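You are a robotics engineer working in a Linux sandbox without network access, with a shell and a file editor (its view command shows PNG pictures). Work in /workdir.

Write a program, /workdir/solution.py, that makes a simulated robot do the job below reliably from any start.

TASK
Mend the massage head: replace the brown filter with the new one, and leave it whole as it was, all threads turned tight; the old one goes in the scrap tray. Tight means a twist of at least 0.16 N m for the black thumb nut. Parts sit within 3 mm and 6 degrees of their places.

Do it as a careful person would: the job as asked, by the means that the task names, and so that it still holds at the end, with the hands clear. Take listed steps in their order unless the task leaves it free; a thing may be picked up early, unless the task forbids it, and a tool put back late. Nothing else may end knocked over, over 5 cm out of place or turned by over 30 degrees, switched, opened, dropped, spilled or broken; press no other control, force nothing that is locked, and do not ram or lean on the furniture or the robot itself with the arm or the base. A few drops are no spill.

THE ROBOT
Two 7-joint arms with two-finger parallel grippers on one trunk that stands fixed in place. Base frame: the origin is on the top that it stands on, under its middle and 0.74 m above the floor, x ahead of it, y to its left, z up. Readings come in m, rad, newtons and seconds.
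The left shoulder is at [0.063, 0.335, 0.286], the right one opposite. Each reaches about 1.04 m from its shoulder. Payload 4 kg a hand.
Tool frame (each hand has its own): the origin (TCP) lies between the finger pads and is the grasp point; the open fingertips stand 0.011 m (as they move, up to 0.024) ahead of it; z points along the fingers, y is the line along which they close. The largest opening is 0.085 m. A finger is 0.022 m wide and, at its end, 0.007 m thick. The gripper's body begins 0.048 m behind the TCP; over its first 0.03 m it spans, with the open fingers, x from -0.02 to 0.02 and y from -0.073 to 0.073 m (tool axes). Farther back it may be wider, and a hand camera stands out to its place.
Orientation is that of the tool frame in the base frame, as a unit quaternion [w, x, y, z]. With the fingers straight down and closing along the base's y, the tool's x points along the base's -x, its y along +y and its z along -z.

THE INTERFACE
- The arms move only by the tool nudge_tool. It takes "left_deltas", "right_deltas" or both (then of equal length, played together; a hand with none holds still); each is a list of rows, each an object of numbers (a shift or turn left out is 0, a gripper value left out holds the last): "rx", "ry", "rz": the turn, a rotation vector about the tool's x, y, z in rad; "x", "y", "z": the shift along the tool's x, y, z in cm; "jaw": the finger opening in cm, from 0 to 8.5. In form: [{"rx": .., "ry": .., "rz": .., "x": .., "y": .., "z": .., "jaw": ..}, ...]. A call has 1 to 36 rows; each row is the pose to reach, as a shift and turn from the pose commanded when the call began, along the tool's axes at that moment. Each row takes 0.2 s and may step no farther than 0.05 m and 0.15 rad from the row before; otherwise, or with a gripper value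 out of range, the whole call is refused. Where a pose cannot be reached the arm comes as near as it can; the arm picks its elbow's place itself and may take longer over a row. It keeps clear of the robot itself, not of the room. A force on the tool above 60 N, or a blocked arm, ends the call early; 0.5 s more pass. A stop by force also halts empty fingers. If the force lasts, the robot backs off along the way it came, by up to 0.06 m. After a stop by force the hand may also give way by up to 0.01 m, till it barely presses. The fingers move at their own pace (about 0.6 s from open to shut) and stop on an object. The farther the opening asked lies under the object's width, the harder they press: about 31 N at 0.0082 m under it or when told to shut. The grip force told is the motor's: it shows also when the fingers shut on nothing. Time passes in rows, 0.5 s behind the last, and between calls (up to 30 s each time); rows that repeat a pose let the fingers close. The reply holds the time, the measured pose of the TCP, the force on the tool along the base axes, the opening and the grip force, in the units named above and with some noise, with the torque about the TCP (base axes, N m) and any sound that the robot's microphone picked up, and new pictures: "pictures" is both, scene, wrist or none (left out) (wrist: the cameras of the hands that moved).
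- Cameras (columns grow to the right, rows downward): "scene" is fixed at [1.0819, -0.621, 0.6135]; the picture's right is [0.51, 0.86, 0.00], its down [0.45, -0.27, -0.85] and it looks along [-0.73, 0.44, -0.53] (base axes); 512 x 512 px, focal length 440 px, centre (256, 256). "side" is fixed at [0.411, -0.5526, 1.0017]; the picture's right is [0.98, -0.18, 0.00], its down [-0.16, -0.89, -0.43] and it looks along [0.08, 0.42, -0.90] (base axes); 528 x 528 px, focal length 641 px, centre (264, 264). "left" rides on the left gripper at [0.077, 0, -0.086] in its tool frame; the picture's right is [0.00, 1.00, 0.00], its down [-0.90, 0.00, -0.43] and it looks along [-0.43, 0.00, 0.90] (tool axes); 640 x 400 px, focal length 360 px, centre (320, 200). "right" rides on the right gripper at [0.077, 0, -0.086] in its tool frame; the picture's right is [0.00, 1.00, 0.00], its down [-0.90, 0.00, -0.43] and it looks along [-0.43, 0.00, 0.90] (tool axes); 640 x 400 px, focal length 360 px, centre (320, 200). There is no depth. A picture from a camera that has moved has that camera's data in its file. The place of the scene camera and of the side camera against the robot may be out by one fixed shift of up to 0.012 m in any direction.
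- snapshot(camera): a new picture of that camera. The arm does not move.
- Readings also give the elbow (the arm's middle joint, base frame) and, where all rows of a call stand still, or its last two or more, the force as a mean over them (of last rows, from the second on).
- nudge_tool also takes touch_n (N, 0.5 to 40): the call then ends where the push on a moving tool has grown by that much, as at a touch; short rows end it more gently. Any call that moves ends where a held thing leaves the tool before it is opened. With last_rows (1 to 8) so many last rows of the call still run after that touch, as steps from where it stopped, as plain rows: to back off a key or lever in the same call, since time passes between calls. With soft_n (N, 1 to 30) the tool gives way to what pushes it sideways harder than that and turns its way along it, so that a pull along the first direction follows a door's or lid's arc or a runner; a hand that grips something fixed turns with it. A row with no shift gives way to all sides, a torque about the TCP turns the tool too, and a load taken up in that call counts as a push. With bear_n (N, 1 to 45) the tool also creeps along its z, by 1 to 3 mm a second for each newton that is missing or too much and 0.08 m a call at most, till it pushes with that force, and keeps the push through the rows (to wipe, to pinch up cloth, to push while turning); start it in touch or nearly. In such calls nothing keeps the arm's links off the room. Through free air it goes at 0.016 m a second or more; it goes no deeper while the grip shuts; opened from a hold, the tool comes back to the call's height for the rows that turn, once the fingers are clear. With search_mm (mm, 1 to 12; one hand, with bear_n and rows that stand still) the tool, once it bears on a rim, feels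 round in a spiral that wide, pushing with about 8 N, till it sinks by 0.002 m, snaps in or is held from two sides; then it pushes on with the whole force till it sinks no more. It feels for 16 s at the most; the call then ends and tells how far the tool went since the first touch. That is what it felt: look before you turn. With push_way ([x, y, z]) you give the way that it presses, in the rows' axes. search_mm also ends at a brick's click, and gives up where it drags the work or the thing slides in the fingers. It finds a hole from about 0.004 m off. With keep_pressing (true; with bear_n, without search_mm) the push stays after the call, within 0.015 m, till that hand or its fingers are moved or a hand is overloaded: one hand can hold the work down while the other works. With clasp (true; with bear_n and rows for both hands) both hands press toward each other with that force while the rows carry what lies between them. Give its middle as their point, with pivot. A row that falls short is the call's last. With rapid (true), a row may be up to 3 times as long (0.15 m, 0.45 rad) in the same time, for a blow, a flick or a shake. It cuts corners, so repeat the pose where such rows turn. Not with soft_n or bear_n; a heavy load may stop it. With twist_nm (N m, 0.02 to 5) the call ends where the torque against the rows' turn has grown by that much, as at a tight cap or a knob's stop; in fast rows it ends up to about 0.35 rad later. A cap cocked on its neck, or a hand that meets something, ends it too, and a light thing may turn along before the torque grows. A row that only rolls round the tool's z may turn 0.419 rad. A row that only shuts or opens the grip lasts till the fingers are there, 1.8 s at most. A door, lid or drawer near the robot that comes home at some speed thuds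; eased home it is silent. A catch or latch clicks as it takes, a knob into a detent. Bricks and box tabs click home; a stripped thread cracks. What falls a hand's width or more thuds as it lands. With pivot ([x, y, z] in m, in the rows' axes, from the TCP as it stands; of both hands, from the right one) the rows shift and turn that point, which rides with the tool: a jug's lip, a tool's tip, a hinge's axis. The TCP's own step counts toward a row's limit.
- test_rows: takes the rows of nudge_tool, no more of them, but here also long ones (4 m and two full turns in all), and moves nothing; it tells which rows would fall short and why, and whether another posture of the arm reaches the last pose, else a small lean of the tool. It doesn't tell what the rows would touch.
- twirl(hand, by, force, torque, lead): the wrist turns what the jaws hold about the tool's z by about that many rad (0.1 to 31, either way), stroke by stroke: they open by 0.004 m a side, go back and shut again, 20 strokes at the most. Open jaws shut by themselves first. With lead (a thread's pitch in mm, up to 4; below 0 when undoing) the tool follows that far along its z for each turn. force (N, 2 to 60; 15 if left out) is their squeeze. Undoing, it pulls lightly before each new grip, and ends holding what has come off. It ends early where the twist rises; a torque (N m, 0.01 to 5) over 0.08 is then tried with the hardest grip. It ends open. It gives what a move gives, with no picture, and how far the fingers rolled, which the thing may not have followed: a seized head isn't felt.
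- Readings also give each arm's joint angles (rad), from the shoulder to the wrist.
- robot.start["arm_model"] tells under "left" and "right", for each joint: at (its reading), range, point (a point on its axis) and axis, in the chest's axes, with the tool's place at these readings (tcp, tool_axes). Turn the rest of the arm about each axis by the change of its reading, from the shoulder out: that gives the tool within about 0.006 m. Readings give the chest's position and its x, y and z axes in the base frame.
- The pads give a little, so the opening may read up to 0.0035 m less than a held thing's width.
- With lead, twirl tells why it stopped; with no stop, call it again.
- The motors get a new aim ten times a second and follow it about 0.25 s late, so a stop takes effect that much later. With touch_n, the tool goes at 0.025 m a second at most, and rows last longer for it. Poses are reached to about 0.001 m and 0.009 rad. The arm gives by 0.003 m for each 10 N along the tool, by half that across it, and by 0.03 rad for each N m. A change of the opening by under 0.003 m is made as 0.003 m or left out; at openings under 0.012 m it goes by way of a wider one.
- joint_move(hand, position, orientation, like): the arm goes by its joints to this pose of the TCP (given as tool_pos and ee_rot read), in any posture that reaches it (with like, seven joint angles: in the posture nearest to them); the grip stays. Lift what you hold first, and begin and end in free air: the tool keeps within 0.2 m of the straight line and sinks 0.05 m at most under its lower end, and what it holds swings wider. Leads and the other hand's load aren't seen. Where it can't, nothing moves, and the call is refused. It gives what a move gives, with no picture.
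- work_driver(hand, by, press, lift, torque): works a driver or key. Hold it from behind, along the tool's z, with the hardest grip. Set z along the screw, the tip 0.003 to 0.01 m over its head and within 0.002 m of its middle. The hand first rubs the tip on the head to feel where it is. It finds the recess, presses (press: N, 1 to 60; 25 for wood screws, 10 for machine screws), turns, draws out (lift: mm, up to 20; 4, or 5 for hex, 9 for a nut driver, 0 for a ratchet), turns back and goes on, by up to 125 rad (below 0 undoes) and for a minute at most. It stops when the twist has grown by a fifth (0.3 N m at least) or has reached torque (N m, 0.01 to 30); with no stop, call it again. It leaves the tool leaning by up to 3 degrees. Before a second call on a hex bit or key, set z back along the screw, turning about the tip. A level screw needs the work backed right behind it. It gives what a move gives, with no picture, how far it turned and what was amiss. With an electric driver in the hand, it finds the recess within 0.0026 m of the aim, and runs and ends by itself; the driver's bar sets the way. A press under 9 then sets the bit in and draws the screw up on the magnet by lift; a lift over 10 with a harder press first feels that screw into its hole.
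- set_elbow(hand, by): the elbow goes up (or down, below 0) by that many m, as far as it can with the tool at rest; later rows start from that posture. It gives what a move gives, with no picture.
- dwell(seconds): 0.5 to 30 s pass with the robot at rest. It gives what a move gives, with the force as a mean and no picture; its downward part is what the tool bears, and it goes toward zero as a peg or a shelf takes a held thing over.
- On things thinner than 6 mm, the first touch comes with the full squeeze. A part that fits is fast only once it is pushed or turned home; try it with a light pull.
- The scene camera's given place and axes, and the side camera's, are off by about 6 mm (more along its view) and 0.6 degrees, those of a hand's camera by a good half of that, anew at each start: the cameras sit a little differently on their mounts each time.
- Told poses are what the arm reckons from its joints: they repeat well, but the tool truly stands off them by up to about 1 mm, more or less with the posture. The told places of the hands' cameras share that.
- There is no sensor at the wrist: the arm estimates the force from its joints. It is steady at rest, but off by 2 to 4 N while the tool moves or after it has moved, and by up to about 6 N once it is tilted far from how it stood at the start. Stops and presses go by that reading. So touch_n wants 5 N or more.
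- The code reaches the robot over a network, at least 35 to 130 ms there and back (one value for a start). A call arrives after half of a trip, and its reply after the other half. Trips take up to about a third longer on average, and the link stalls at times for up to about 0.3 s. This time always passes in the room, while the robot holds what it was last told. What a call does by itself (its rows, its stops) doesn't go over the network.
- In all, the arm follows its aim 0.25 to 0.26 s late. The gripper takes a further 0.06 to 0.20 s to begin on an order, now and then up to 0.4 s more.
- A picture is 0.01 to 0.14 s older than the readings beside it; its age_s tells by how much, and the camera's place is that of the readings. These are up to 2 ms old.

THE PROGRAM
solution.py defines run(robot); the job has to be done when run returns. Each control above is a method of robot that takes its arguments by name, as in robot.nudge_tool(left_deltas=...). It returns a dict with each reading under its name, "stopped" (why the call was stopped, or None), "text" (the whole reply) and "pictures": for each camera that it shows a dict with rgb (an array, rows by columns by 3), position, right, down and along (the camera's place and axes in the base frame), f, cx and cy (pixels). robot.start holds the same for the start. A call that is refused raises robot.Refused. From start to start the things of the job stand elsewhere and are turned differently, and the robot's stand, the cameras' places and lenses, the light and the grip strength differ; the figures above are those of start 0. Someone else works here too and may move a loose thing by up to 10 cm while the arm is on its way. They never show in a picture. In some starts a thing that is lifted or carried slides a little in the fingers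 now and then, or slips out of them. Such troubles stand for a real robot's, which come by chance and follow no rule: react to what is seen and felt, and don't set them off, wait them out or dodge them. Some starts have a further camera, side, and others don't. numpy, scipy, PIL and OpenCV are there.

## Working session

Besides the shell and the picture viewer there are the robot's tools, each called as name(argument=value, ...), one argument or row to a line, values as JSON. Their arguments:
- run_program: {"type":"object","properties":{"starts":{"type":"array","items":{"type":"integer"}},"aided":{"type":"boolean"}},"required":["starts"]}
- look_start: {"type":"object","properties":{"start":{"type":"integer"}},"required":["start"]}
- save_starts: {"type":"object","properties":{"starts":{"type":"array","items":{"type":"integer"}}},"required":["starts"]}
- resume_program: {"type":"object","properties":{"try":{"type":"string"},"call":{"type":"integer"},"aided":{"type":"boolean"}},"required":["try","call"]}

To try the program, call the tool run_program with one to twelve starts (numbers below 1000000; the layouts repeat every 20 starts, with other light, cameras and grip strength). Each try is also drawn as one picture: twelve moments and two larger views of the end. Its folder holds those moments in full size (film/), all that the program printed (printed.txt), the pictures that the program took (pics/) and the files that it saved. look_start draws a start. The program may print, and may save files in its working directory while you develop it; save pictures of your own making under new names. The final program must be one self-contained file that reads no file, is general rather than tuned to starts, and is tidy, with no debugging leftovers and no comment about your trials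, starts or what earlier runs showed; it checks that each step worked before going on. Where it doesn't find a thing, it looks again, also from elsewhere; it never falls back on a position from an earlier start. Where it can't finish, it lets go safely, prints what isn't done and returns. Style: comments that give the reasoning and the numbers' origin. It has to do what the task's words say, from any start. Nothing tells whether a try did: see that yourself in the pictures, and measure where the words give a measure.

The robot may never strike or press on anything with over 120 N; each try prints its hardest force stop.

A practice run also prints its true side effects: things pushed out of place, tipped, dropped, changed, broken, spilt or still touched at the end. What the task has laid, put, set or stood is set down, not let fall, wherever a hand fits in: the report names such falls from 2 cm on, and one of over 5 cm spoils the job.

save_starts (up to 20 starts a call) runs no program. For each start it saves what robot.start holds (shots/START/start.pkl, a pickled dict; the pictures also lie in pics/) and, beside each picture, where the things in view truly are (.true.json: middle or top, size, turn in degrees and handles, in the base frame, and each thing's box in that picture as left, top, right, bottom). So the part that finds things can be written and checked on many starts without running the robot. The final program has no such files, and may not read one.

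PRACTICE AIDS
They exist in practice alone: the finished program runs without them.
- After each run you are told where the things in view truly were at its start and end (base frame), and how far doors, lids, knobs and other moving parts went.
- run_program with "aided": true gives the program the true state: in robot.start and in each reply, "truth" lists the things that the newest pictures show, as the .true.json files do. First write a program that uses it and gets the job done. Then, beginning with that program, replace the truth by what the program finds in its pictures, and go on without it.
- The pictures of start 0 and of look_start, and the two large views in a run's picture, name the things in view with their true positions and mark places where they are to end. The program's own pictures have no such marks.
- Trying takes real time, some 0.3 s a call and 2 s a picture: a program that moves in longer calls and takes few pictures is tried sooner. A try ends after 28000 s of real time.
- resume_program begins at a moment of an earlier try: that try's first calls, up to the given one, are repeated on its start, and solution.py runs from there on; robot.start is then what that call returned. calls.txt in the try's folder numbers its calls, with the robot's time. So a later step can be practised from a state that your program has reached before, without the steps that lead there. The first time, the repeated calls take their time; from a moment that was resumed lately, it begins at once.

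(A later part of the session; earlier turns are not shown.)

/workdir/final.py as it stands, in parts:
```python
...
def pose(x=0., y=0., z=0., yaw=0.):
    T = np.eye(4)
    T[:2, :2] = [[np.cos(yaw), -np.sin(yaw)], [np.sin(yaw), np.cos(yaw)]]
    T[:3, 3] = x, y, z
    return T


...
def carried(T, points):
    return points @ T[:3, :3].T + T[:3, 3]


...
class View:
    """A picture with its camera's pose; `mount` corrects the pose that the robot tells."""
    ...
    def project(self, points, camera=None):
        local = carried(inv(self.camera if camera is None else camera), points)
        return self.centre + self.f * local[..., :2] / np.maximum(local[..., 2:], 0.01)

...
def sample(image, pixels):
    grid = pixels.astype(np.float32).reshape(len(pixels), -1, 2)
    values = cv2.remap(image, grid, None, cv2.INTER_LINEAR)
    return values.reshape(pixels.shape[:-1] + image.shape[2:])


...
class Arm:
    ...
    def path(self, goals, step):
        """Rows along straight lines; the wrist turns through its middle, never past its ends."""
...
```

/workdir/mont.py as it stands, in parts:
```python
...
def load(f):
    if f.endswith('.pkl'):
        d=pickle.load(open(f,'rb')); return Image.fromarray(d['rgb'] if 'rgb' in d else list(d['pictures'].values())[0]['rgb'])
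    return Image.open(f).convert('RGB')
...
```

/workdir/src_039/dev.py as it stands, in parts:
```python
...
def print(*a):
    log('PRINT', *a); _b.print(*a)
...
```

run_program(
  starts=[300,301,302,303,304,305,306,307,308,309,310,311],
)

```text
start 300: the program ran to its end; ended at 838 s after 360 calls; force stops 0; side effects: none; picture: runs/040_start300/film.png
truly, at the start (base frame, m): massage head middle [0.393, -0.223, 0.043], turned 8.0 degrees; new filter middle [0.224, -0.153, 0.019], turned 23.0 degrees; green roller middle [0.371, -0.239, 0.055], turned 8.0 degrees; green roller middle [0.419, -0.232, 0.055], turned 8.0 degrees; grey sealing frame middle [0.395, -0.236, 0.069], turned 8.0 degrees; black thumb nut middle [0.326, -0.246, 0.075], turned 8.0 degrees; black thumb nut middle [0.464, -0.226, 0.075], turned 8.0 degrees; brown filter middle [0.395, -0.236, 0.027], turned 8.0 degrees; scrap tray top [0.631, -0.162, 0.012], turned -1.0 degrees; service board middle [0.44, -0.204, 0.004], turned -1.0 degrees; scrap tray middle [0.631, -0.162, 0.019], turned -1.0 degrees; service leaflet middle [0.445, 0.284, 0.133], turned -1.0 degrees
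truly, at the end (base frame, m): massage head middle [0.394, -0.223, 0.043], turned 8.0 degrees; new filter middle [0.395, -0.237, 0.027], turned -172.0 degrees; green roller middle [0.371, -0.24, 0.054], turned 8.0 degrees; green roller middle [0.419, -0.234, 0.054], turned 8.0 degrees; grey sealing frame middle [0.396, -0.237, 0.069], turned 8.0 degrees; black thumb nut middle [0.326, -0.246, 0.075], turned 117.0 degrees; black thumb nut middle [0.465, -0.226, 0.075], turned 142.0 degrees; brown filter middle [0.63, -0.159, 0.023], turned -1.0 degrees; scrap tray top [0.631, -0.161, 0.012], turned -1.0 degrees; service board middle [0.441, -0.204, 0.004], turned -1.0 degrees; service leaflet middle [0.445, 0.284, 0.133], turned -1.0 degrees; scrap tray middle [0.631, -0.161, 0.019], turned -1.0 degrees
Done: the new filter is in, both nuts are tight and the old filter is in the tray.

start 301: the program ran to its end; ended at 896 s after 395 calls; force stops 0; side effects: none; picture: runs/040_start301/film.png
truly, at the start (base frame, m): massage head middle [0.473, -0.22, 0.043], turned 8.0 degrees; new filter middle [0.264, -0.237, 0.019], turned 69.0 degrees; green roller middle [0.451, -0.236, 0.055], turned 8.0 degrees; green roller middle [0.498, -0.229, 0.055], turned 8.0 degrees; grey sealing frame middle [0.474, -0.233, 0.069], turned 8.0 degrees; black thumb nut middle [0.405, -0.242, 0.075], turned 8.0 degrees; black thumb nut middle [0.544, -0.223, 0.075], turned 8.0 degrees; brown filter middle [0.474, -0.233, 0.027], turned 8.0 degrees; scrap tray top [0.646, -0.159, 0.012], turned 0.0 degrees; service leaflet middle [0.459, 0.264, 0.133], turned 0.0 degrees; scrap tray middle [0.646, -0.159, 0.019], turned 0.0 degrees; service board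 middle [0.456, -0.205, 0.004], turned 0.0 degrees
truly, at the end (base frame, m): massage head middle [0.471, -0.219, 0.043], turned 8.0 degrees; new filter middle [0.473, -0.232, 0.027], turned 9.0 degrees; green roller middle [0.448, -0.235, 0.054], turned 8.0 degrees; green roller middle [0.496, -0.228, 0.054], turned 8.0 degrees; grey sealing frame middle [0.473, -0.231, 0.069], turned 8.0 degrees; black thumb nut middle [0.403, -0.242, 0.075], turned 115.0 degrees; black thumb nut middle [0.542, -0.221, 0.075], turned 114.0 degrees; brown filter middle [0.647, -0.156, 0.023], turned 1.0 degrees; scrap tray top [0.646, -0.158, 0.012], turned 0.0 degrees; service board middle [0.456, -0.205, 0.004], turned 1.0 degrees; scrap tray middle [0.646, -0.158, 0.019], turned 0.0 degrees; service leaflet middle [0.459, 0.264, 0.133], turned 0.0 degrees
Done: the new filter is in, both nuts are tight and the old filter is in the tray.

start 302: the program ran to its end; ended at 55 s after 17 calls; force stops 0; side effects: none; picture: runs/040_start302/film.png
truly, at the start (base frame, m): massage head middle [0.4, -0.221, 0.043], turned 9.0 degrees; new filter middle [0.145, -0.168, 0.018], turned 12.0 degrees; green roller middle [0.378, -0.237, 0.055], turned 9.0 degrees; green roller middle [0.426, -0.23, 0.055], turned 9.0 degrees; grey sealing frame middle [0.402, -0.234, 0.069], turned 9.0 degrees; black thumb nut middle [0.333, -0.245, 0.075], turned 9.0 degrees; black thumb nut middle [0.471, -0.223, 0.075], turned 9.0 degrees; brown filter middle [0.402, -0.234, 0.027], turned 9.0 degrees; scrap tray top [0.606, -0.169, 0.012], turned -2.0 degrees; service board middle [0.414, -0.207, 0.004], turned -2.0 degrees; scrap tray middle [0.606, -0.169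, 0.019], turned -2.0 degrees; service leaflet middle [0.526, 0.271, 0.133], turned 2.0 degrees
truly, at the end (base frame, m): massage head middle [0.4, -0.221, 0.043], turned 9.0 degrees; new filter middle [0.145, -0.168, 0.018], turned 12.0 degrees; green roller middle [0.378, -0.237, 0.055], turned 9.0 degrees; green roller middle [0.426, -0.23, 0.055], turned 9.0 degrees; grey sealing frame middle [0.402, -0.234, 0.069], turned 9.0 degrees; black thumb nut middle [0.333, -0.245, 0.075], turned 9.0 degrees; black thumb nut middle [0.471, -0.223, 0.075], turned 9.0 degrees; brown filter middle [0.402, -0.234, 0.027], turned 9.0 degrees; scrap tray top [0.606, -0.169, 0.012], turned -2.0 degrees; service board middle [0.414, -0.207, 0.004], turned -2.0 degrees; service leaflet middle [0.526, 0.271, 0.133], turned 2.0 degrees; scrap tray middle [0.606, -0.169, 0.019], turned -2.0 degrees
Stopped: the massage head cannot be found. Not done: find the things, unscrew nut 1, unscrew nut 2, take off the frame, take out roller 1, take out roller 2, lay the brown filter in the tray, put in the new filter, put back roller 1, put back roller 2, put back the frame, screw nut 1 on tight, screw nut 2 on tight, check the result.

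start 303: the program ran to its end; ended at 886 s after 361 calls; force stops 0; side effects: none; picture: runs/040_start303/film.png
truly, at the start (base frame, m): massage head middle [0.563, -0.241, 0.043], turned -13.0 degrees; new filter middle [0.319, -0.213, 0.019], turned 79.0 degrees; green roller middle [0.537, -0.249, 0.055], turned -13.0 degrees; green roller middle [0.584, -0.259, 0.055], turned -13.0 degrees; grey sealing frame middle [0.56, -0.254, 0.069], turned -13.0 degrees; black thumb nut middle [0.492, -0.238, 0.075], turned -13.0 degrees; black thumb nut middle [0.628, -0.27, 0.075], turned -13.0 degrees; brown filter middle [0.56, -0.254, 0.027], turned -13.0 degrees; scrap tray top [0.726, -0.184, 0.012], turned -4.0 degrees; service leaflet middle [0.5, 0.253, 0.133], turned 1.0 degrees; service board middle [0.533, -0.217, 0.004], turned -4.0 degrees; scrap tray middle [0.726, -0.184, 0.019], turned -4.0 degrees
truly, at the end (base frame, m): massage head middle [0.563, -0.241, 0.043], turned -14.0 degrees; new filter middle [0.56, -0.254, 0.027], turned -14.0 degrees; green roller middle [0.537, -0.249, 0.054], turned -14.0 degrees; green roller middle [0.583, -0.26, 0.054], turned -14.0 degrees; grey sealing frame middle [0.559, -0.253, 0.069], turned -14.0 degrees; black thumb nut middle [0.492, -0.236, 0.075], turned 156.0 degrees; black thumb nut middle [0.628, -0.27, 0.075], turned 83.0 degrees; brown filter middle [0.727, -0.185, 0.023], turned 177.0 degrees; scrap tray top [0.727, -0.184, 0.012], turned -4.0 degrees; service board middle [0.534, -0.217, 0.004], turned -4.0 degrees; scrap tray middle [0.727, -0.184, 0.019], turned -4.0 degrees; service leaflet middle [0.5, 0.253, 0.133], turned 1.0 degrees
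Done: the new filter is in, both nuts are tight and the old filter is in the tray.

start 304: the program ran to its end; ended at 861 s after 353 calls; force stops 0; side effects: none; picture: runs/040_start304/film.png
truly, at the start (base frame, m): massage head middle [0.261, -0.1, 0.043], turned 83.0 degrees; new filter middle [0.172, -0.337, 0.019], turned 90.0 degrees; green roller middle [0.271, -0.125, 0.055], turned 83.0 degrees; green roller middle [0.277, -0.077, 0.055], turned 83.0 degrees; grey sealing frame middle [0.274, -0.101, 0.069], turned 83.0 degrees; black thumb nut middle [0.265, -0.171, 0.075], turned 83.0 degrees; black thumb nut middle [0.283, -0.032, 0.075], turned 83.0 degrees; brown filter middle [0.274, -0.101, 0.027], turned 83.0 degrees; scrap tray top [0.195, 0.09, 0.012], turned 90.0 degrees; service board middle [0.24, -0.1, 0.004], turned 90.0 degrees; scrap tray middle [0.195, 0.09, 0.019], turned 90.0 degrees
truly, at the end (base frame, m): massage head middle [0.262, -0.1, 0.043], turned 83.0 degrees; new filter middle [0.275, -0.102, 0.027], turned -98.0 degrees; green roller middle [0.272, -0.126, 0.054], turned 83.0 degrees; green roller middle [0.278, -0.078, 0.054], turned 83.0 degrees; grey sealing frame middle [0.275, -0.103, 0.069], turned 83.0 degrees; black thumb nut middle [0.266, -0.172, 0.075], turned 155.0 degrees; black thumb nut middle [0.284, -0.033, 0.075], turned -176.0 degrees; brown filter middle [0.196, 0.089, 0.023], turned 90.0 degrees; scrap tray top [0.195, 0.089, 0.012], turned 90.0 degrees; service board middle [0.24, -0.101, 0.004], turned 90.0 degrees; scrap tray middle [0.195, 0.089, 0.019], turned 90.0 degrees
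Done: the new filter is in, both nuts are tight and the old filter is in the tray.

start 305: the program ran to its end; ended at 849 s after 359 calls; force stops 0; side effects: none; picture: runs/040_start305/film.png
truly, at the start (base frame, m): massage head middle [0.271, -0.094, 0.043], turned 85.0 degrees; new filter middle [0.306, -0.278, 0.019], turned 16.0 degrees; green roller middle [0.282, -0.119, 0.055], turned 85.0 degrees; green roller middle [0.285, -0.071, 0.055], turned 85.0 degrees; grey sealing frame middle [0.284, -0.095, 0.069], turned 85.0 degrees; black thumb nut middle [0.278, -0.165, 0.075], turned 85.0 degrees; black thumb nut middle [0.289, -0.026, 0.075], turned 85.0 degrees; brown filter middle [0.284, -0.095, 0.027], turned 85.0 degrees; scrap tray top [0.212, 0.084, 0.012], turned 93.0 degrees; scrap tray middle [0.212, 0.084, 0.019], turned 93.0 degrees; service board middle [0.268, -0.103, 0.004], turned 93.0 degrees
truly, at the end (base frame, m): massage head middle [0.27, -0.094, 0.043], turned 86.0 degrees; new filter middle [0.283, -0.095, 0.027], turned 86.0 degrees; green roller middle [0.281, -0.119, 0.054], turned -94.0 degrees; green roller middle [0.284, -0.071, 0.054], turned 86.0 degrees; grey sealing frame middle [0.283, -0.095, 0.069], turned 86.0 degrees; black thumb nut middle [0.278, -0.165, 0.075], turned -166.0 degrees; black thumb nut middle [0.288, -0.025, 0.075], turned -115.0 degrees; brown filter middle [0.214, 0.083, 0.023], turned 93.0 degrees; scrap tray top [0.212, 0.083, 0.012], turned 93.0 degrees; service board middle [0.268, -0.104, 0.004], turned 93.0 degrees; scrap tray middle [0.212, 0.083, 0.019], turned 93.0 degrees
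Setback: stopped in row 3 (left hand): the held thing left the tool; the commanded pose is now the measured one.
Done: the new filter is in, both nuts are tight and the old filter is in the tray.

start 306: the program ran to its end; ended at 965 s after 433 calls; force stops 0; side effects: none; picture: runs/040_start306/film.png
truly, at the start (base frame, m): massage head middle [0.387, -0.208, 0.043], turned 11.0 degrees; new filter middle [0.142, -0.124, 0.019], turned 168.0 degrees; green roller middle [0.366, -0.225, 0.055], turned 11.0 degrees; green roller middle [0.413, -0.216, 0.055], turned 11.0 degrees; grey sealing frame middle [0.389, -0.221, 0.069], turned 11.0 degrees; black thumb nut middle [0.321, -0.234, 0.075], turned 11.0 degrees; black thumb nut middle [0.458, -0.207, 0.075], turned 11.0 degrees; brown filter middle [0.389, -0.221, 0.027], turned 11.0 degrees; scrap tray top [0.59, -0.145, 0.012], turned 0.0 degrees; service leaflet middle [0.506, 0.256, 0.133], turned -1.0 degrees; service board middle [0.4, -0.19, 0.004], turned 0.0 degrees; scrap tray middle [0.59, -0.145, 0.019], turned 0.0 degrees
truly, at the end (base frame, m): massage head middle [0.386, -0.208, 0.043], turned 12.0 degrees; new filter middle [0.389, -0.221, 0.027], turned -168.0 degrees; green roller middle [0.366, -0.225, 0.054], turned 12.0 degrees; green roller middle [0.412, -0.216, 0.054], turned -168.0 degrees; grey sealing frame middle [0.39, -0.221, 0.069], turned 12.0 degrees; black thumb nut middle [0.32, -0.235, 0.075], turned 88.0 degrees; black thumb nut middle [0.457, -0.207, 0.075], turned 146.0 degrees; brown filter middle [0.59, -0.142, 0.023], turned -1.0 degrees; scrap tray top [0.591, -0.144, 0.012], turned 0.0 degrees; service board middle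 [0.401, -0.189, 0.004], turned 0.0 degrees; scrap tray middle [0.591, -0.144, 0.019], turned 0.0 degrees; service leaflet middle [0.506, 0.256, 0.133], turned -1.0 degrees
Setback: stopped in row 3 (right hand): the held thing left the tool; the commanded pose is now the measured one.
Setback: the roller is not where it was expected.
Done: the new filter is in, both nuts are tight and the old filter is in the tray.

start 307: the program ran to its end; ended at 889 s after 369 calls; force stops 0; side effects: none; picture: runs/040_start307/film.png
truly, at the start (base frame, m): massage head middle [0.277, -0.158, 0.043], turned 85.0 degrees; new filter middle [0.272, -0.345, 0.019], turned 17.0 degrees; green roller middle [0.288, -0.183, 0.055], turned 85.0 degrees; green roller middle [0.292, -0.136, 0.055], turned 85.0 degrees; grey sealing frame middle [0.29, -0.16, 0.069], turned 85.0 degrees; black thumb nut middle [0.284, -0.229, 0.075], turned 85.0 degrees; black thumb nut middle [0.296, -0.09, 0.075], turned 85.0 degrees; brown filter middle [0.29, -0.16, 0.027], turned 85.0 degrees; scrap tray top [0.224, 0.076, 0.012], turned 87.0 degrees; scrap tray middle [0.224, 0.076, 0.019], turned 87.0 degrees; service board middle [0.259, -0.116, 0.004], turned 87.0 degrees
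truly, at the end (base frame, m): massage head middle [0.275, -0.159, 0.043], turned 86.0 degrees; new filter middle [0.288, -0.16, 0.027], turned 86.0 degrees; green roller middle [0.286, -0.184, 0.054], turned 85.0 degrees; green roller middle [0.289, -0.136, 0.054], turned 86.0 degrees; grey sealing frame middle [0.287, -0.16, 0.069], turned 86.0 degrees; black thumb nut middle [0.283, -0.23, 0.075], turned -169.0 degrees; black thumb nut middle [0.294, -0.09, 0.075], turned -150.0 degrees; brown filter middle [0.225, 0.076, 0.023], turned 87.0 degrees; scrap tray top [0.224, 0.076, 0.012], turned 87.0 degrees; service board middle [0.259, -0.117, 0.004], turned 87.0 degrees; scrap tray middle [0.224, 0.076, 0.019], turned 87.0 degrees
Done: the new filter is in, both nuts are tight and the old filter is in the tray.

start 308: the program ran to its end; ended at 907 s after 367 calls; force stops 0; side effects: none; picture: runs/040_start308/film.png
truly, at the start (base frame, m): massage head middle [0.268, -0.091, 0.043], turned 92.0 degrees; new filter middle [0.293, -0.286, 0.019], turned 22.0 degrees; green roller middle [0.282, -0.114, 0.055], turned 92.0 degrees; green roller middle [0.28, -0.067, 0.055], turned 92.0 degrees; grey sealing frame middle [0.281, -0.091, 0.069], turned 92.0 degrees; black thumb nut middle [0.284, -0.16, 0.075], turned 92.0 degrees; black thumb nut middle [0.279, -0.021, 0.075], turned 92.0 degrees; brown filter middle [0.281, -0.091, 0.027], turned 92.0 degrees; scrap tray top [0.225, 0.091, 0.012], turned 87.0 degrees; scrap tray middle [0.225, 0.091, 0.019], turned 87.0 degrees; service board middle [0.261, -0.101, 0.004], turned 87.0 degrees
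truly, at the end (base frame, m): massage head middle [0.27, -0.093, 0.043], turned 93.0 degrees; new filter middle [0.283, -0.093, 0.027], turned 93.0 degrees; green roller middle [0.284, -0.116, 0.054], turned 93.0 degrees; green roller middle [0.282, -0.069, 0.054], turned 93.0 degrees; grey sealing frame middle [0.283, -0.093, 0.069], turned 93.0 degrees; black thumb nut middle [0.286, -0.162, 0.075], turned -162.0 degrees; black thumb nut middle [0.28, -0.023, 0.075], turned -138.0 degrees; brown filter middle [0.228, 0.089, 0.023], turned 88.0 degrees; scrap tray top [0.226, 0.09, 0.012], turned 87.0 degrees; service board middle [0.262, -0.102, 0.004], turned 87.0 degrees; scrap tray middle [0.226, 0.09, 0.019], turned 87.0 degrees
Setback: stopped in row 13 (left hand): the held thing left the tool; the commanded pose is now the measured one.
Done: the new filter is in, both nuts are tight and the old filter is in the tray.

start 309: the program ran to its end; ended at 898 s after 367 calls; force stops 0; side effects: none; picture: runs/040_start309/film.png
truly, at the start (base frame, m): massage head middle [0.288, -0.114, 0.043], turned 85.0 degrees; new filter middle [0.266, -0.264, 0.019], turned -124.0 degrees; green roller middle [0.299, -0.139, 0.055], turned 85.0 degrees; green roller middle [0.303, -0.091, 0.055], turned 85.0 degrees; grey sealing frame middle [0.301, -0.115, 0.069], turned 85.0 degrees; black thumb nut middle [0.295, -0.185, 0.075], turned 85.0 degrees; black thumb nut middle [0.307, -0.045, 0.075], turned 85.0 degrees; brown filter middle [0.301, -0.115, 0.027], turned 85.0 degrees; scrap tray top [0.222, 0.046, 0.012], turned 89.0 degrees; service board middle [0.264, -0.145, 0.004], turned 89.0 degrees; scrap tray middle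 [0.222, 0.046, 0.019], turned 89.0 degrees
truly, at the end (base frame, m): massage head middle [0.289, -0.116, 0.043], turned 85.0 degrees; new filter middle [0.302, -0.117, 0.027], turned 85.0 degrees; green roller middle [0.298, -0.141, 0.054], turned 85.0 degrees; green roller middle [0.304, -0.093, 0.054], turned 85.0 degrees; grey sealing frame middle [0.302, -0.118, 0.069], turned 85.0 degrees; black thumb nut middle [0.296, -0.187, 0.075], turned 66.0 degrees; black thumb nut middle [0.307, -0.048, 0.075], turned -146.0 degrees; brown filter middle [0.224, 0.046, 0.023], turned 89.0 degrees; scrap tray top [0.222, 0.045, 0.012], turned 89.0 degrees; service board middle [0.264, -0.146, 0.004], turned 89.0 degrees; scrap tray middle [0.222, 0.045, 0.019], turned 89.0 degrees
Setback: the fingers missed the thumb nut.
Done: the new filter is in, both nuts are tight and the old filter is in the tray.

start 310: the program ran to its end; ended at 808 s after 348 calls; force stops 0; side effects: none; picture: runs/040_start310/film.png
truly, at the start (base frame, m): massage head middle [0.423, -0.219, 0.043], turned 3.0 degrees; new filter middle [0.278, -0.183, 0.019], turned 32.0 degrees; green roller middle [0.4, -0.233, 0.055], turned 3.0 degrees; green roller middle [0.448, -0.231, 0.055], turned 3.0 degrees; grey sealing frame middle [0.424, -0.232, 0.069], turned 3.0 degrees; black thumb nut middle [0.354, -0.235, 0.075], turned 3.0 degrees; black thumb nut middle [0.494, -0.228, 0.075], turned 3.0 degrees; brown filter middle [0.424, -0.232, 0.027], turned 3.0 degrees; scrap tray top [0.593, -0.19, 0.012], turned -2.0 degrees; scrap tray middle [0.593, -0.19, 0.019], turned -2.0 degrees; service board middle [0.401, -0.228, 0.004], turned -2.0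 degrees
truly, at the end (base frame, m): massage head middle [0.424, -0.219, 0.043], turned 2.0 degrees; new filter middle [0.424, -0.232, 0.027], turned 2.0 degrees; green roller middle [0.4, -0.232, 0.054], turned 3.0 degrees; green roller middle [0.448, -0.231, 0.054], turned 2.0 degrees; grey sealing frame middle [0.425, -0.233, 0.069], turned 2.0 degrees; black thumb nut middle [0.354, -0.235, 0.075], turned 110.0 degrees; black thumb nut middle [0.494, -0.23, 0.075], turned 162.0 degrees; brown filter middle [0.593, -0.189, 0.023], turned -2.0 degrees; scrap tray top [0.593, -0.19, 0.012], turned -2.0 degrees; service board middle [0.401, -0.228, 0.004], turned -2.0 degrees; scrap tray middle [0.593, -0.19, 0.019], turned -2.0 degrees; service leaflet middle [0.44, 0.292, 0.133], turned 0.0 degrees
Done: the new filter is in, both nuts are tight and the old filter is in the tray.

start 311: the program ran to its end; ended at 863 s after 367 calls; force stops 0; side effects: none; picture: runs/040_start311/film.png
truly, at the start (base frame, m): massage head middle [0.381, -0.237, 0.043], turned 2.0 degrees; new filter middle [0.163, -0.195, 0.019], turned 86.0 degrees; green roller middle [0.357, -0.251, 0.055], turned 2.0 degrees; green roller middle [0.405, -0.249, 0.055], turned 2.0 degrees; grey sealing frame middle [0.381, -0.25, 0.069], turned 2.0 degrees; black thumb nut middle [0.311, -0.253, 0.075], turned 2.0 degrees; black thumb nut middle [0.451, -0.247, 0.075], turned 2.0 degrees; brown filter middle [0.381, -0.25, 0.027], turned 2.0 degrees; scrap tray top [0.607, -0.16, 0.012], turned 2.0 degrees; scrap tray middle [0.607, -0.16, 0.019], turned 2.0 degrees; service board middle [0.419, -0.213, 0.004], turned 2.0 degrees; service leaflet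 middle [0.504, 0.264, 0.133], turned -5.0 degrees
truly, at the end (base frame, m): massage head middle [0.381, -0.238, 0.043], turned 2.0 degrees; new filter middle [0.381, -0.25, 0.027], turned 2.0 degrees; green roller middle [0.357, -0.252, 0.054], turned 2.0 degrees; green roller middle [0.405, -0.25, 0.054], turned 2.0 degrees; grey sealing frame middle [0.381, -0.251, 0.069], turned 1.0 degrees; black thumb nut middle [0.311, -0.253, 0.075], turned 131.0 degrees; black thumb nut middle [0.451, -0.249, 0.075], turned 159.0 degrees; brown filter middle [0.607, -0.158, 0.023], turned 2.0 degrees; scrap tray top [0.607, -0.16, 0.012], turned 2.0 degrees; service board middle [0.419, -0.213, 0.004], turned 2.0 degrees; service leaflet middle [0.504, 0.264, 0.133], turned -5.0 degrees; scrap tray middle [0.607, -0.16, 0.019], turned 2.0 degrees
Done: the new filter is in, both nuts are tight and the old filter is in the tray.
```

View /workdir/runs/040_start302/film.png

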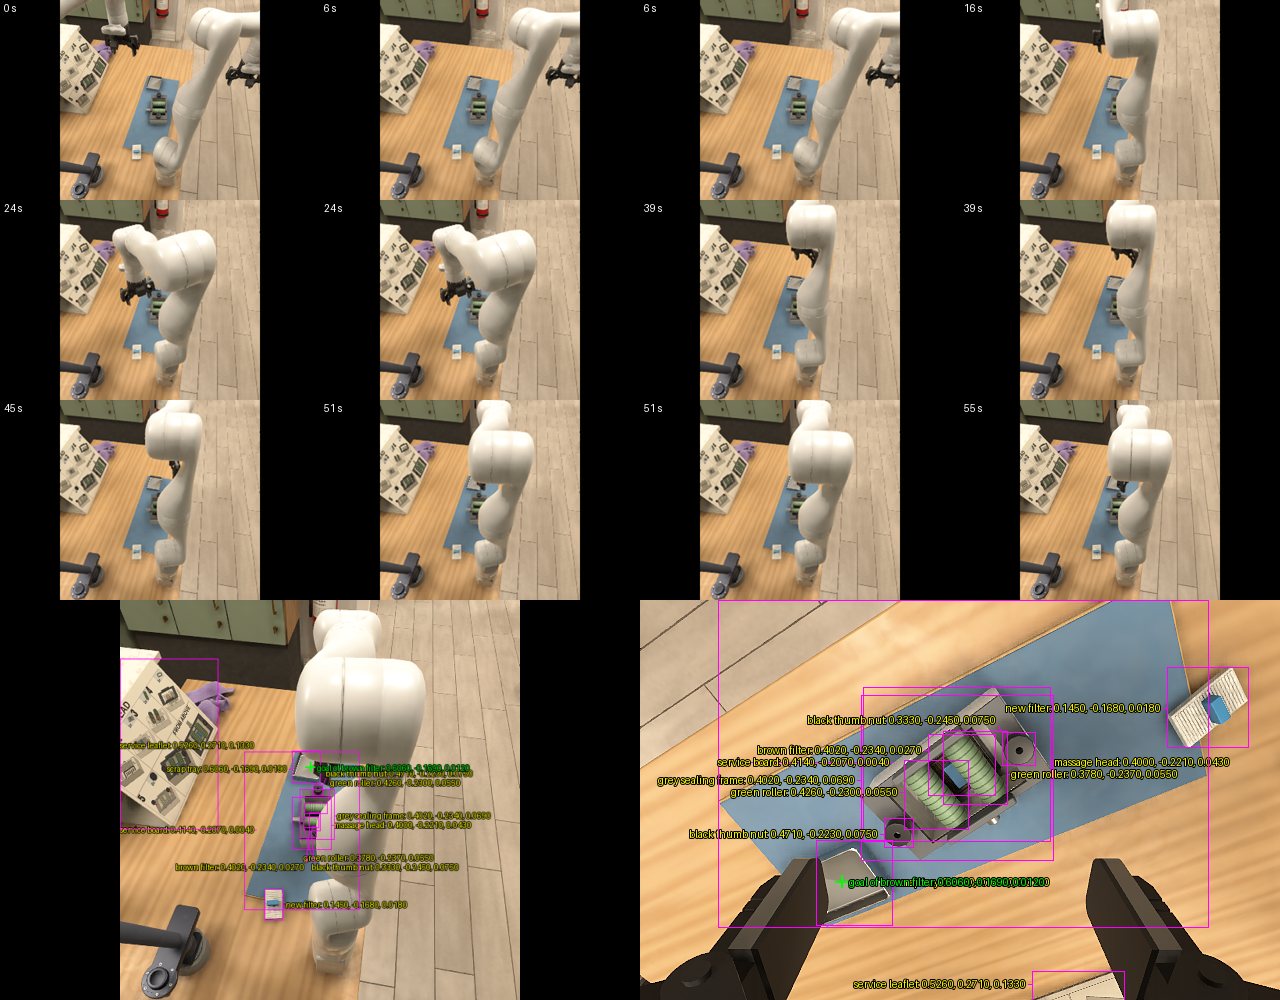

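```bash
cd /workdir && ls runs/040_start302 runs/040_start302/pics && cut -c1-200 runs/040_start302/calls.txt; cat py; cat mont.py; cat ov.py; cat runs/040_start302/pics/000_scene.json
```

```text
runs/040_start302:
calls.txt
film
film.png
pics
printed.txt
solution.py

runs/040_start302/pics:
000_left.json
000_left.png
000_right.json
000_right.png
000_scene.json
000_scene.png
000_side.json
000_side.png
008_right.json
008_right.png
010_right.json
010_right.png
013_right.json
013_right.png
016_right.json
016_right.png
019_right.json
019_right.png
022_right.json
022_right.png
1 2.0 s nudge_tool
2 5.6 s joint_move
3 7.9 s nudge_tool
4 16.5 s joint_move
5 18.5 s nudge_tool
6 18.6 s snapshot
7 20.6 s nudge_tool
8 20.7 s snapshot
9 23.8 s nudge_tool
10 23.9 s snapshot
11 38.5 s nudge_tool
12 38.6 s snapshot
13 44.6 s nudge_tool
14 44.7 s snapshot
15 50.7 s nudge_tool
16 50.7 s snapshot
17 55.2 s nudge_tool
#!/bin/sh
PYTHONPATH=$PYTHONPATH:/workdir OMP_NUM_THREADS=1 OPENBLAS_NUM_THREADS=1 exec python3 "$@"
import sys,pickle,numpy as np
from PIL import Image
def load(f):
    if f.endswith('.pkl'):
        d=pickle.load(open(f,'rb')); return Image.fromarray(d['rgb'] if 'rgb' in d else list(d['pictures'].values())[0]['rgb'])
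    return Image.open(f).convert('RGB')
out,cols,sc=sys.argv[1],int(sys.argv[2]),float(sys.argv[3]); fs=sys.argv[4:]
ims=[load(f) for f in fs]; ims=[i.resize((int(i.width*sc),int(i.height*sc)),Image.LANCZOS) for i in ims]
w=max(i.width for i in ims);h=max(i.height for i in ims)
W=Image.new('RGB',(w*cols,h*((len(ims)+cols-1)//cols)))
for k,i in enumerate(ims): W.paste(i,(k%cols*w,k//cols*h))
W.save(out)
"""dev: nut's true turn since it was set on its stud (mod 360) against the twist readings"""
import sys,re,numpy as np,pickle
rows=[]
for d in sys.argv[1:]:
    p=None;head=nut=None;placed=None;seq=None;cur='';pend=None;step=''
    for l in open(d+'/log.txt'):
        m=re.match(r'(\d+) [\d.]+ nudge (.*?) p \[(.*?)\] F \[(.*?)\] Mz (\S+)',l)
        if m: p=np.array(eval(m[3])); M=(M[-1],float(m[5])) if 'M' in dir() else (0,0)
        m=re.match(r'\s+T (black thumb nut|massage head) \((.*?)\) (\S+)',l)
        if m:
            c=np.array(eval(m[2]))
            if 'head' in m[1]: head=float(m[3])
            elif p is not None and np.hypot(*(c-p)[:2])<.01: nut=float(m[3])
        if l.startswith('>> seat'): cur=l
        if l.startswith('>> screw_on'): step='on'
        if l.startswith('<< insert True') and 'nut' in cur: placed=nut-head; seq=[]; rows.append((d[5:],seq))
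        if l.startswith('<< twist') and step=='on' and seq is not None: seq.append(((placed-(nut-head))%360,float(l.split()[-1]),*M))
pickle.dump(rows,open('tmp/ov.pkl','wb'))
fin=np.array([s[-1][:2] for _,s in rows if s]); print(len(fin)); print(sorted(fin[:,0].astype(int).tolist()))
{"position": [-0.1916, -0.3441, 0.9236], "right": [0.1746, -0.9846, 0.0], "down": [-0.786, -0.1394, -0.6023], "along": [0.593, 0.1052, -0.7983], "f": 493.7, "cx": 256.0, "cy": 256.0, "age_s": 0.097}
```

```bash
cd /workdir && cat > tmp/c302.py <<'EOF'
import sys,json,glob,numpy as np,cv2
from PIL import Image
import final as S
d=sys.argv[1]
rows=[]
for f in sorted(glob.glob(d+'/pics/*.png'))[4:7]:
    p=json.load(open(f[:-3]+'json')); p['rgb']=np.array(Image.open(f).convert('RGB'))
    v=S.View(p)
    c=v.colours
    im=np.uint8(c[...,[S.BROWN]]*[200,120,0]+c[...,[S.BLUE]]*[0,80,255]+c[...,[S.PLAIN]]*[128,128,128]+c[...,[S.GREEN]]*[0,120,0])
    rows.append(np.hstack([p['rgb'],im]))
Image.fromarray(np.vstack(rows)).save('tmp/c302.png')
EOF
./py tmp/c302.py runs/040_start302
```

```text
(no output)
```

View /workdir/tmp/c302.png

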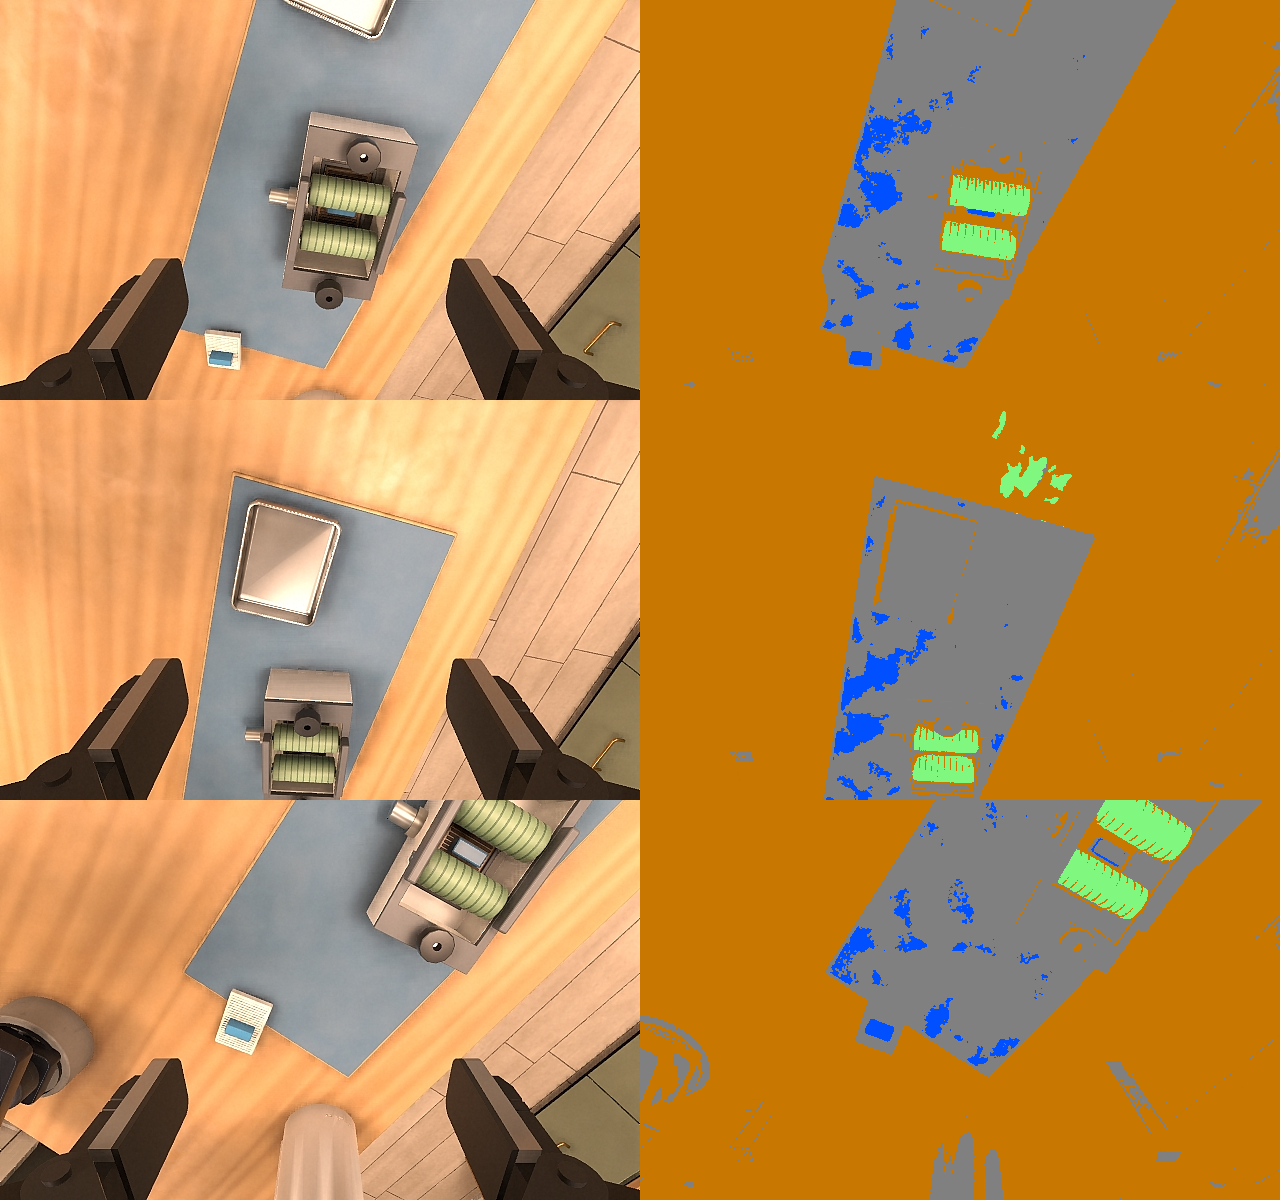

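```bash
cd /workdir; ls shots | tr '\n' ' '; echo; ls shots/0 shots/0/pics; ls runs | sed 's/.*start//' | sort -n -u | tr '\n' ' '; echo; ls runs/039_start202 | head -20; ls runs/040_start300/pics | wc -l; cat shots/0/pics/*scene.true.json | head -c 900; nproc; df -h . | tail -1
```

```text
0 1 10 11 12 13 14 15 16 18 19 2 3 4 5 6 7 8 9 
shots/0:
pics
start.pkl

shots/0/pics:
000_left.json
000_left.png
000_left.true.json
000_right.json
000_right.png
000_right.true.json
000_scene.json
000_scene.png
000_scene.true.json
000_side.json
000_side.png
000_side.true.json
0 2 4 6 7 10 11 20 27 40 42 44 45 47 53 58 61 62 63 64 65 66 67 68 69 70 71 72 73 74 75 76 78 79 80 81 82 83 84 85 86 87 88 89 90 91 92 93 94 95 99 100 101 102 103 104 105 106 107 108 109 110 111 112 113 114 115 116 118 119 124 129 133 138 139 202 204 205 206 207 208 209 211 213 214 215 218 300 301 302 303 304 305 306 307 308 309 310 311 
c000.pkl
c006.pkl
c008.pkl
c010.pkl
c012.pkl
c014.pkl
c016.pkl
c018.pkl
c020.pkl
c047.pkl
c052.pkl
c054.pkl
c081.pkl
c087.pkl
c089.pkl
c097.pkl
c102.pkl
c104.pkl
c112.pkl
c117.pkl
130
{"time_s": 0.0, "things": [{"name": "massage head", "centre": [0.393, -0.223, 0.043], "size": [0.164, 0.116, 0.07], "yaw": 8.0, "tilt": 0, "foot_top_z": [0.008, 0.078], "box": [209, 263, 288, 326]}, {"name": "new filter", "centre": [0.224, -0.153, 0.019], "size": [0.072, 0.044, 0.022], "yaw": 23.0, "tilt": 0, "foot_top_z": [0.008, 0.03], "box": [226, 245, 258, 262]}, {"name": "green roller", "centre": [0.371, -0.239, 0.055], "size": [0.028, 0.089, 0.028], "yaw": 8.0, "tilt": 0, "foot_top_z": [0.041, 0.069], "box": [224, 266, 257, 286]}, {"name": "green roller", "centre": [0.419, -0.233, 0.055], "size": [0.028, 0.089, 0.028], "yaw": 8.0, "tilt": 0, "foot_top_z": [0.041, 0.069], "box": [237, 276, 270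, 297]}, {"name": "grey sealing frame", "centre": [0.395, -0.236, 0.069], "size": [0.164, 0.09, 0.018], "yaw": 8.0, "tilt": 0, "foot_top_z": [0.06, 0.078], "box": [209, 256, 288, 306]}, {"name"2
/dev/vda        252G  7.0G   75G   9% /
```

```bash
cd /workdir && cat src/dev.py; cat ed.py; cat rep.py; ls tmp | head -150 | tr '\n' ' '
```

```text
# ---------------------------------------------------------------- development wrapper (not in the final file)
import pickle as _pk, builtins as _b, time as _time, traceback as _tb
_inner = run
_log = None
def log(*a):
    _b.print(*a, file=_log); _log.flush()
def print(*a):
    log('PRINT', *a); _b.print(*a)
_B=[]
def _world(): return _B and dict(mount=_B[0].mount,grip=_B[0].grip,held=_B[0].held and _B[0].parts.index(_B[0].held),parts=[(p.name,p.pose,p.seated,p.sure) for p in _B[0].parts])
class _Spy:
    def __init__(s, r):
        s._r = r; s.start = r.start; s.Refused = r.Refused; s.n = 0; s.last = r.start; s.seen = set()
        if 'arm_model' not in s.start: s.start = dict(s.start, arm_model=_MODEL)
        _pk.dump(s.start, open('c000.pkl', 'wb'))
    def __getattr__(s, name):
        def call(**kw):
            try: r = getattr(s._r, name)(**kw)
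            except s.Refused as e:
                log('REFUSED', name, e); raise
            s.n += 1
            h = kw.get('hand') or kw.get('camera') or ('left' if 'left_deltas' in kw else 'right')
            if h not in ('left', 'right'): h = 'right'
            if 'clock' in r: s.last = r
            if r.get('pictures'): _pk.dump({**s.last, **r, 'world': _world()}, open(f'c{s.n:03d}.pkl', 'wb'))
            ex = [l[:150] for l in r['text'].split('\n') if not l.startswith(('left_', 'right_', 'chest', 'clock', 'left joints', 'right joints', 'stops so'))]
            o = {k: (len(v) if isinstance(v, list) else v) for k, v in kw.items() if k not in('hand','camera','position','orientation','like')}
            if name=='snapshot': log(s.n,'snap',kw['camera'])
            elif h+'_tool_pos' in r:
                log(s.n, r['clock'], name[:5], *o.values(), 'p', r[h+'_tool_pos'], 'F', r[h+'_force'], 'Mz', r[h+'_moment'][2], 'w', r[h+'_grip_width'], r[h+'_grasp_force'], 'J', [round(v,2) for v in r[h+'_joint angles']], *ex)
            else: log(s.n,name,*ex)
            for t in r.get('truth') or []:
                if 'centre' in t:
                    key = (t['name'], tuple(t['centre']), t.get('yaw'), t.get('tilt'))
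                    if key not in s.seen: s.seen.add(key); log('      T', *key)
            return r
        return call
def run(robot):
    global _log
    _log = open('log.txt', 'w')
    np.set_printoptions(precision=4, suppress=True, linewidth=200)
    t=_time.process_time(); w=_time.time()
    try: _inner(_Spy(robot))
    except Exception:
        log(_tb.format_exc()); raise
    log('cpu',_time.process_time()-t,'wall',_time.time()-w)
def _P(T): return np.r_[T[:3,3]*1000,np.degrees([yaw_of(T),np.arccos(min(1,abs(T[2,2])))])].round(1)
def _hook():
    init=Bench.__init__
    def i(self,r): init(self,r); _B.append(self)
    Bench.__init__=i
    fit=Bench.fit
    def f(self,view,part,T,*a,**k):
        t=_time.process_time(); R,s=fit(self,view,part,T,*a,**k)
        log('   FIT',part.name,_P(R),round(s,2),'moved',_P(inv(T)@R),'cpu',round(_time.process_time()-t,2)); return R,s
    Bench.fit=f
    def wrapm(C,name):
        g=getattr(C,name)
        def f(self,*a,**k):
            log('>>',name,*[x.name for x in a if isinstance(x,Part)])
            r=g(self,*a,**k)
            if name=='examine': log('<<',name,r,_P(a[0].pose),round(a[0].pose[2,2],2))
            if name=='detect': log('<<',name,*map(_P,r))
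            if name=='recognise': log('<<',name,round(r[0],2),_P(r[1]))
            if name=='calibrate': log('<< mount',self.mount[:3,3]*1000,np.degrees(rotvec_of(self.mount)),_P(self.housing.pose))
            if name=='reserve': log('<< spot',_P(a[0].spot))
            if name in('twist_let_go','lower','insert'): log('<<',name,r)
            if name=='carry': log('<< slid',self.slid)
            return r
        setattr(C,name,f)
    for n in('examine','detect','calibrate','recognise'): wrapm(Bench,n)
    if 'Job' in globals():
        for n in('take','park','seat','unscrew','screw_on','inspect','withdraw','turn_over','scrap','reserve','twist_let_go','lower','insert','carry'):
            if hasattr(Job,n): wrapm(Job,n)
if 'Bench' in globals(): _hook()
_MODEL = {'left': {'at': [0.54245, 0.66672, -0.58224, 0.81455, 0.35116, 1.73276, 2.18149], 'range': [[-3.05433, 3.05433], [-2.19911, 2.19911], [-3.05433, 3.05433], [0.03491, 2.53073], [-3.05433, 3.05433], [-2.04204, 2.04204], [-3.05433, 3.05433]], 'point': [[0.06, 0.33, -0.1283], [0.0628, 0.3346, 0.0], [0.1775, 0.2729, 0.1654], [0.2838, 0.2026, 0.3328], [0.3967, 0.031, 0.3691], [0.4565, -0.0547, 0.3864], [0.4564, -0.0552, 0.219]], 'axis': [[0.0, 0.0, -1.0], [0.5162, 0.8565, 0.0], [0.5297, -0.3193, 0.7858], [0.8013, 0.4923, -0.3401], [0.5659, -0.8081, 0.1635], [0.8192, 0.5735, -0.0008], [0.0006, -0.0023, -1.0]], 'slides': [False, False, False, False, False, False, False], 'tcp': [0.4565, -0.0555, 0.0769], 'tool_axes': [[-1.0, -0.0001, -0.0006], [-0.0001, 1.0, -0.0023], [0.0006, -0.0023, -1.0]]}, 'right': {'at': [-0.2604, 0.4393, 0.53093, 1.35752, -0.21974, 1.40359, -2.35567], 'range': [[-3.05433, 3.05433], [-2.19911, 2.19911], [-3.05433, 3.05433], [0.03491, 2.53073], [-3.05433, 3.05433], [-2.04204, 2.04204], [-3.05433, 3.05433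]], 'point': [[0.06, -0.33, -0.1283], [0.0586, -0.3352, 0.0], [0.1434, -0.3644, 0.1904], [0.2341, -0.3829, 0.3795], [0.3836, -0.5237, 0.3433], [0.4575, -0.5975, 0.3256], [0.4575, -0.5974, 0.1582]], 'axis': [[0.0, 0.0, 1.0], [0.2574, 0.9663, 0.0], [-0.4109, 0.1095, -0.9051], [0.6648, 0.7153, -0.2153], [-0.6966, 0.6977, 0.1669], [0.7076, 0.7066, -0.0005], [0.0007, -0.0001, 1.0]], 'slides': [False, False, False, False, False, False, False], 'tcp': [0.4574, -0.5974, 0.0161], 'tool_axes': [[-1.0, 0.0001, 0.0007], [0.0001, 1.0, 0.0001], [-0.0007, 0.0001, -1.0]]}}
def sub(f,old,new,n=1):
    f='/workdir/src/'+f; s=open(f).read(); assert s.count(old)>=1,('missing',old[:60]); assert n==0 or s.count(old)==n,('count',s.count(old),old[:60]); open(f,'w').write(s.replace(old,new))
def span(f,a,b,new):
    f='/workdir/src/'+f; s=open(f).read(); i=s.index(a); j=s.index(b,i+1) if b else len(s); open(f,'w').write(s[:i]+new+s[j:])
"""dev: short report of a run from its log"""
import sys,re,os
for d in sys.argv[1:]:
    ls=open(d+'/log.txt').read().split('\n'); out=[];n=0;tw=[];step=''
    for l in ls:
        m=re.match(r'(\d+) ',l)
        if m: n=int(m[1])
        if l.startswith(('>> screw_on','>> unscrew')): tw.append('|')
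        if l.startswith('<< twist'): tw.append('%.2f'%float(l.split()[-1]))
        if l.startswith(('>> take',)): step=l[8:]
        if l.startswith('PRINT') and 'Done:' not in l: out.append(f'{n}:{l[6:90]}')
        if 'slid True' in l: out.append(f'{n}:slid {step}')
        if '<< lower False' in l: out.append(f'{n}:lowerFalse {step}')
        if re.match(r'\d+ [\d.]+ nudge 3 \d+ \d+ p',l): out.append(f'{n}:search {step}')
        if m and 'J [' in l:
            ex=l.split(']')[-1].strip() if l.rstrip().endswith(']') else l[l.index('J ['):].split(']',1)[1].strip()
            if ex and 'by as much as was asked' not in ex and 'torque grew' not in ex: out.append(f'{n}:{ex[:110]}')
        if l.startswith(('REFUSED','Traceback')): out.append(f'{n}:{l[:150]}')
    print(os.path.basename(d),' '.join(tw)); [print('   ',o) for o in out]
a.png all_scene.png all_side.png b.png c.py c302.png c302.py cov.py cov2.py da.txt db.txt dims.py e.py e1.py e2.py e3.py e4.py e5.py e6.py g.py h.py k.py lw.txt m.py mk.py n.py o1 o2 ov.pkl p.py p015_start2.png p015_start4.png p016_start40.png p016_start45.png q.py r.py sl.txt src_018 t.py t2.py t3.py unused.py x.py y.py z.py z2.py z3.py 
```

```bash
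cd /workdir && cat > tmp/cast.py <<'EOF'
"""colour of board / wood / frame in each camera of each tried start (true places from shots/N%20)"""
import sys,json,glob,re,pickle,numpy as np,cv2,os
from PIL import Image
import final as S
def truth(n):
    out={}
    for f in glob.glob(f'shots/{n%20}/pics/*.true.json'):
        for t in json.load(open(f))['things']:
            if 'centre' in t: out.setdefault(t['name'],t)
    return out
def load(f):
    p=json.load(open(f[:-3]+'json')); p['rgb']=np.array(Image.open(f).convert('RGB')); return p
def chroma(rgb):
    r,g,b=np.moveaxis(2*np.log(np.sqrt(rgb/255)+.01),-1,0); return np.stack([r-b,g-(r+b)/2,g],-1)
if __name__=='__main__':
  seen=set();R=[]
  for d in sorted(glob.glob('runs/*'),reverse=True):
    n=int(re.search(r'start(\d+)',d)[1])
    fs=sorted(glob.glob(d+'/pics/*.png')); 
    if n in seen or not os.path.exists(d+'/pics/000_scene.png'): continue
    later=[f for f in fs if not os.path.basename(f).startswith('000')]
    if len(later)<3 or int(os.path.basename(later[0])[:3])>12: continue
    seen.add(n); t=truth(n)
    B=S.pose(*t['service board']['centre'][:2],.008,np.radians(t['service board']['yaw']))
    F=S.pose(*t['grey sealing frame']['centre'][:2],.065,np.radians(t['grey sealing frame']['yaw']))
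    g=np.random.default_rng(0).uniform(-1,1,(2000,3))
    sets=dict(board=S.carried(B,g*[.25,.1,0]),wood=S.carried(B,g*[.25,.01,0]+np.sign(g)*[0,.135,0]),frame=S.carried(F,g*[.006,.008,0]+np.sign(g)*[.07,.028,0]))
    for f in [d+'/pics/000_scene.png']+later[:1]:
        p=load(f); v=S.View(p); row=[]
        for k,P in sets.items():
            px=v.project(P); ok=S.sample(v.clear,px)>.99
            row.append(np.median(chroma(S.sample(v.rgb,px[ok])),0) if ok.sum()>50 else [np.nan]*3)
        fing=np.median(chroma(np.r_[v.rgb[370:,60:110],v.rgb[370:,530:580]].reshape(-1,3)),0)
        R.append((n,os.path.basename(f)[4:-4],np.array(row+[fing]),f))
  pickle.dump(R,open('tmp/cast.pkl','wb'))
  np.set_printoptions(precision=2,suppress=True,linewidth=200)
  for kind in ('scene','hand'):
    A=np.array([r[2] for r in R if (r[1]=='scene')==(kind=='scene')]); print(kind,len(A))
    for i,k in enumerate(['board','wood','frame','finger']):
        print(' ',k,'rb',np.nanpercentile(A[:,i,0],[0,5,50,95,100]),'g',np.nanpercentile(A[:,i,1],[0,5,50,95,100]),'lum',np.nanpercentile(A[:,i,2],[0,50,100]))
    for i,k in enumerate(['board','wood','frame','finger']):
        if i: print(' ',k,'- board rb',np.nanpercentile(A[:,i,0]-A[:,0,0],[0,5,50,95,100]),'g',np.nanpercentile(A[:,i,1]-A[:,0,1],[0,5,50,95,100]))
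  H=sorted([r for r in R if r[1]!='scene'],key=lambda r:r[2][0,0])
  for r in H[:6]+H[-6:]: print(r[0],r[2][:,0],r[2][:,1])
EOF
./py tmp/cast.py
```

```text
Traceback (most recent call last):
  File "/workdir/tmp/cast.py", line 33, in <module>
    fing=np.median(chroma(np.r_[v.rgb[370:,60:110],v.rgb[370:,530:580]].reshape(-1,3)),0)
                          ~~~~~^^^^^^^^^^^^^^^^^^^^^^^^^^^^^^^^^^^^^^^^
ValueError: all the input array dimensions except for the concatenation axis must match exactly, but along dimension 1, the array at index 0 has size 50 and the array at index 1 has size 0
```

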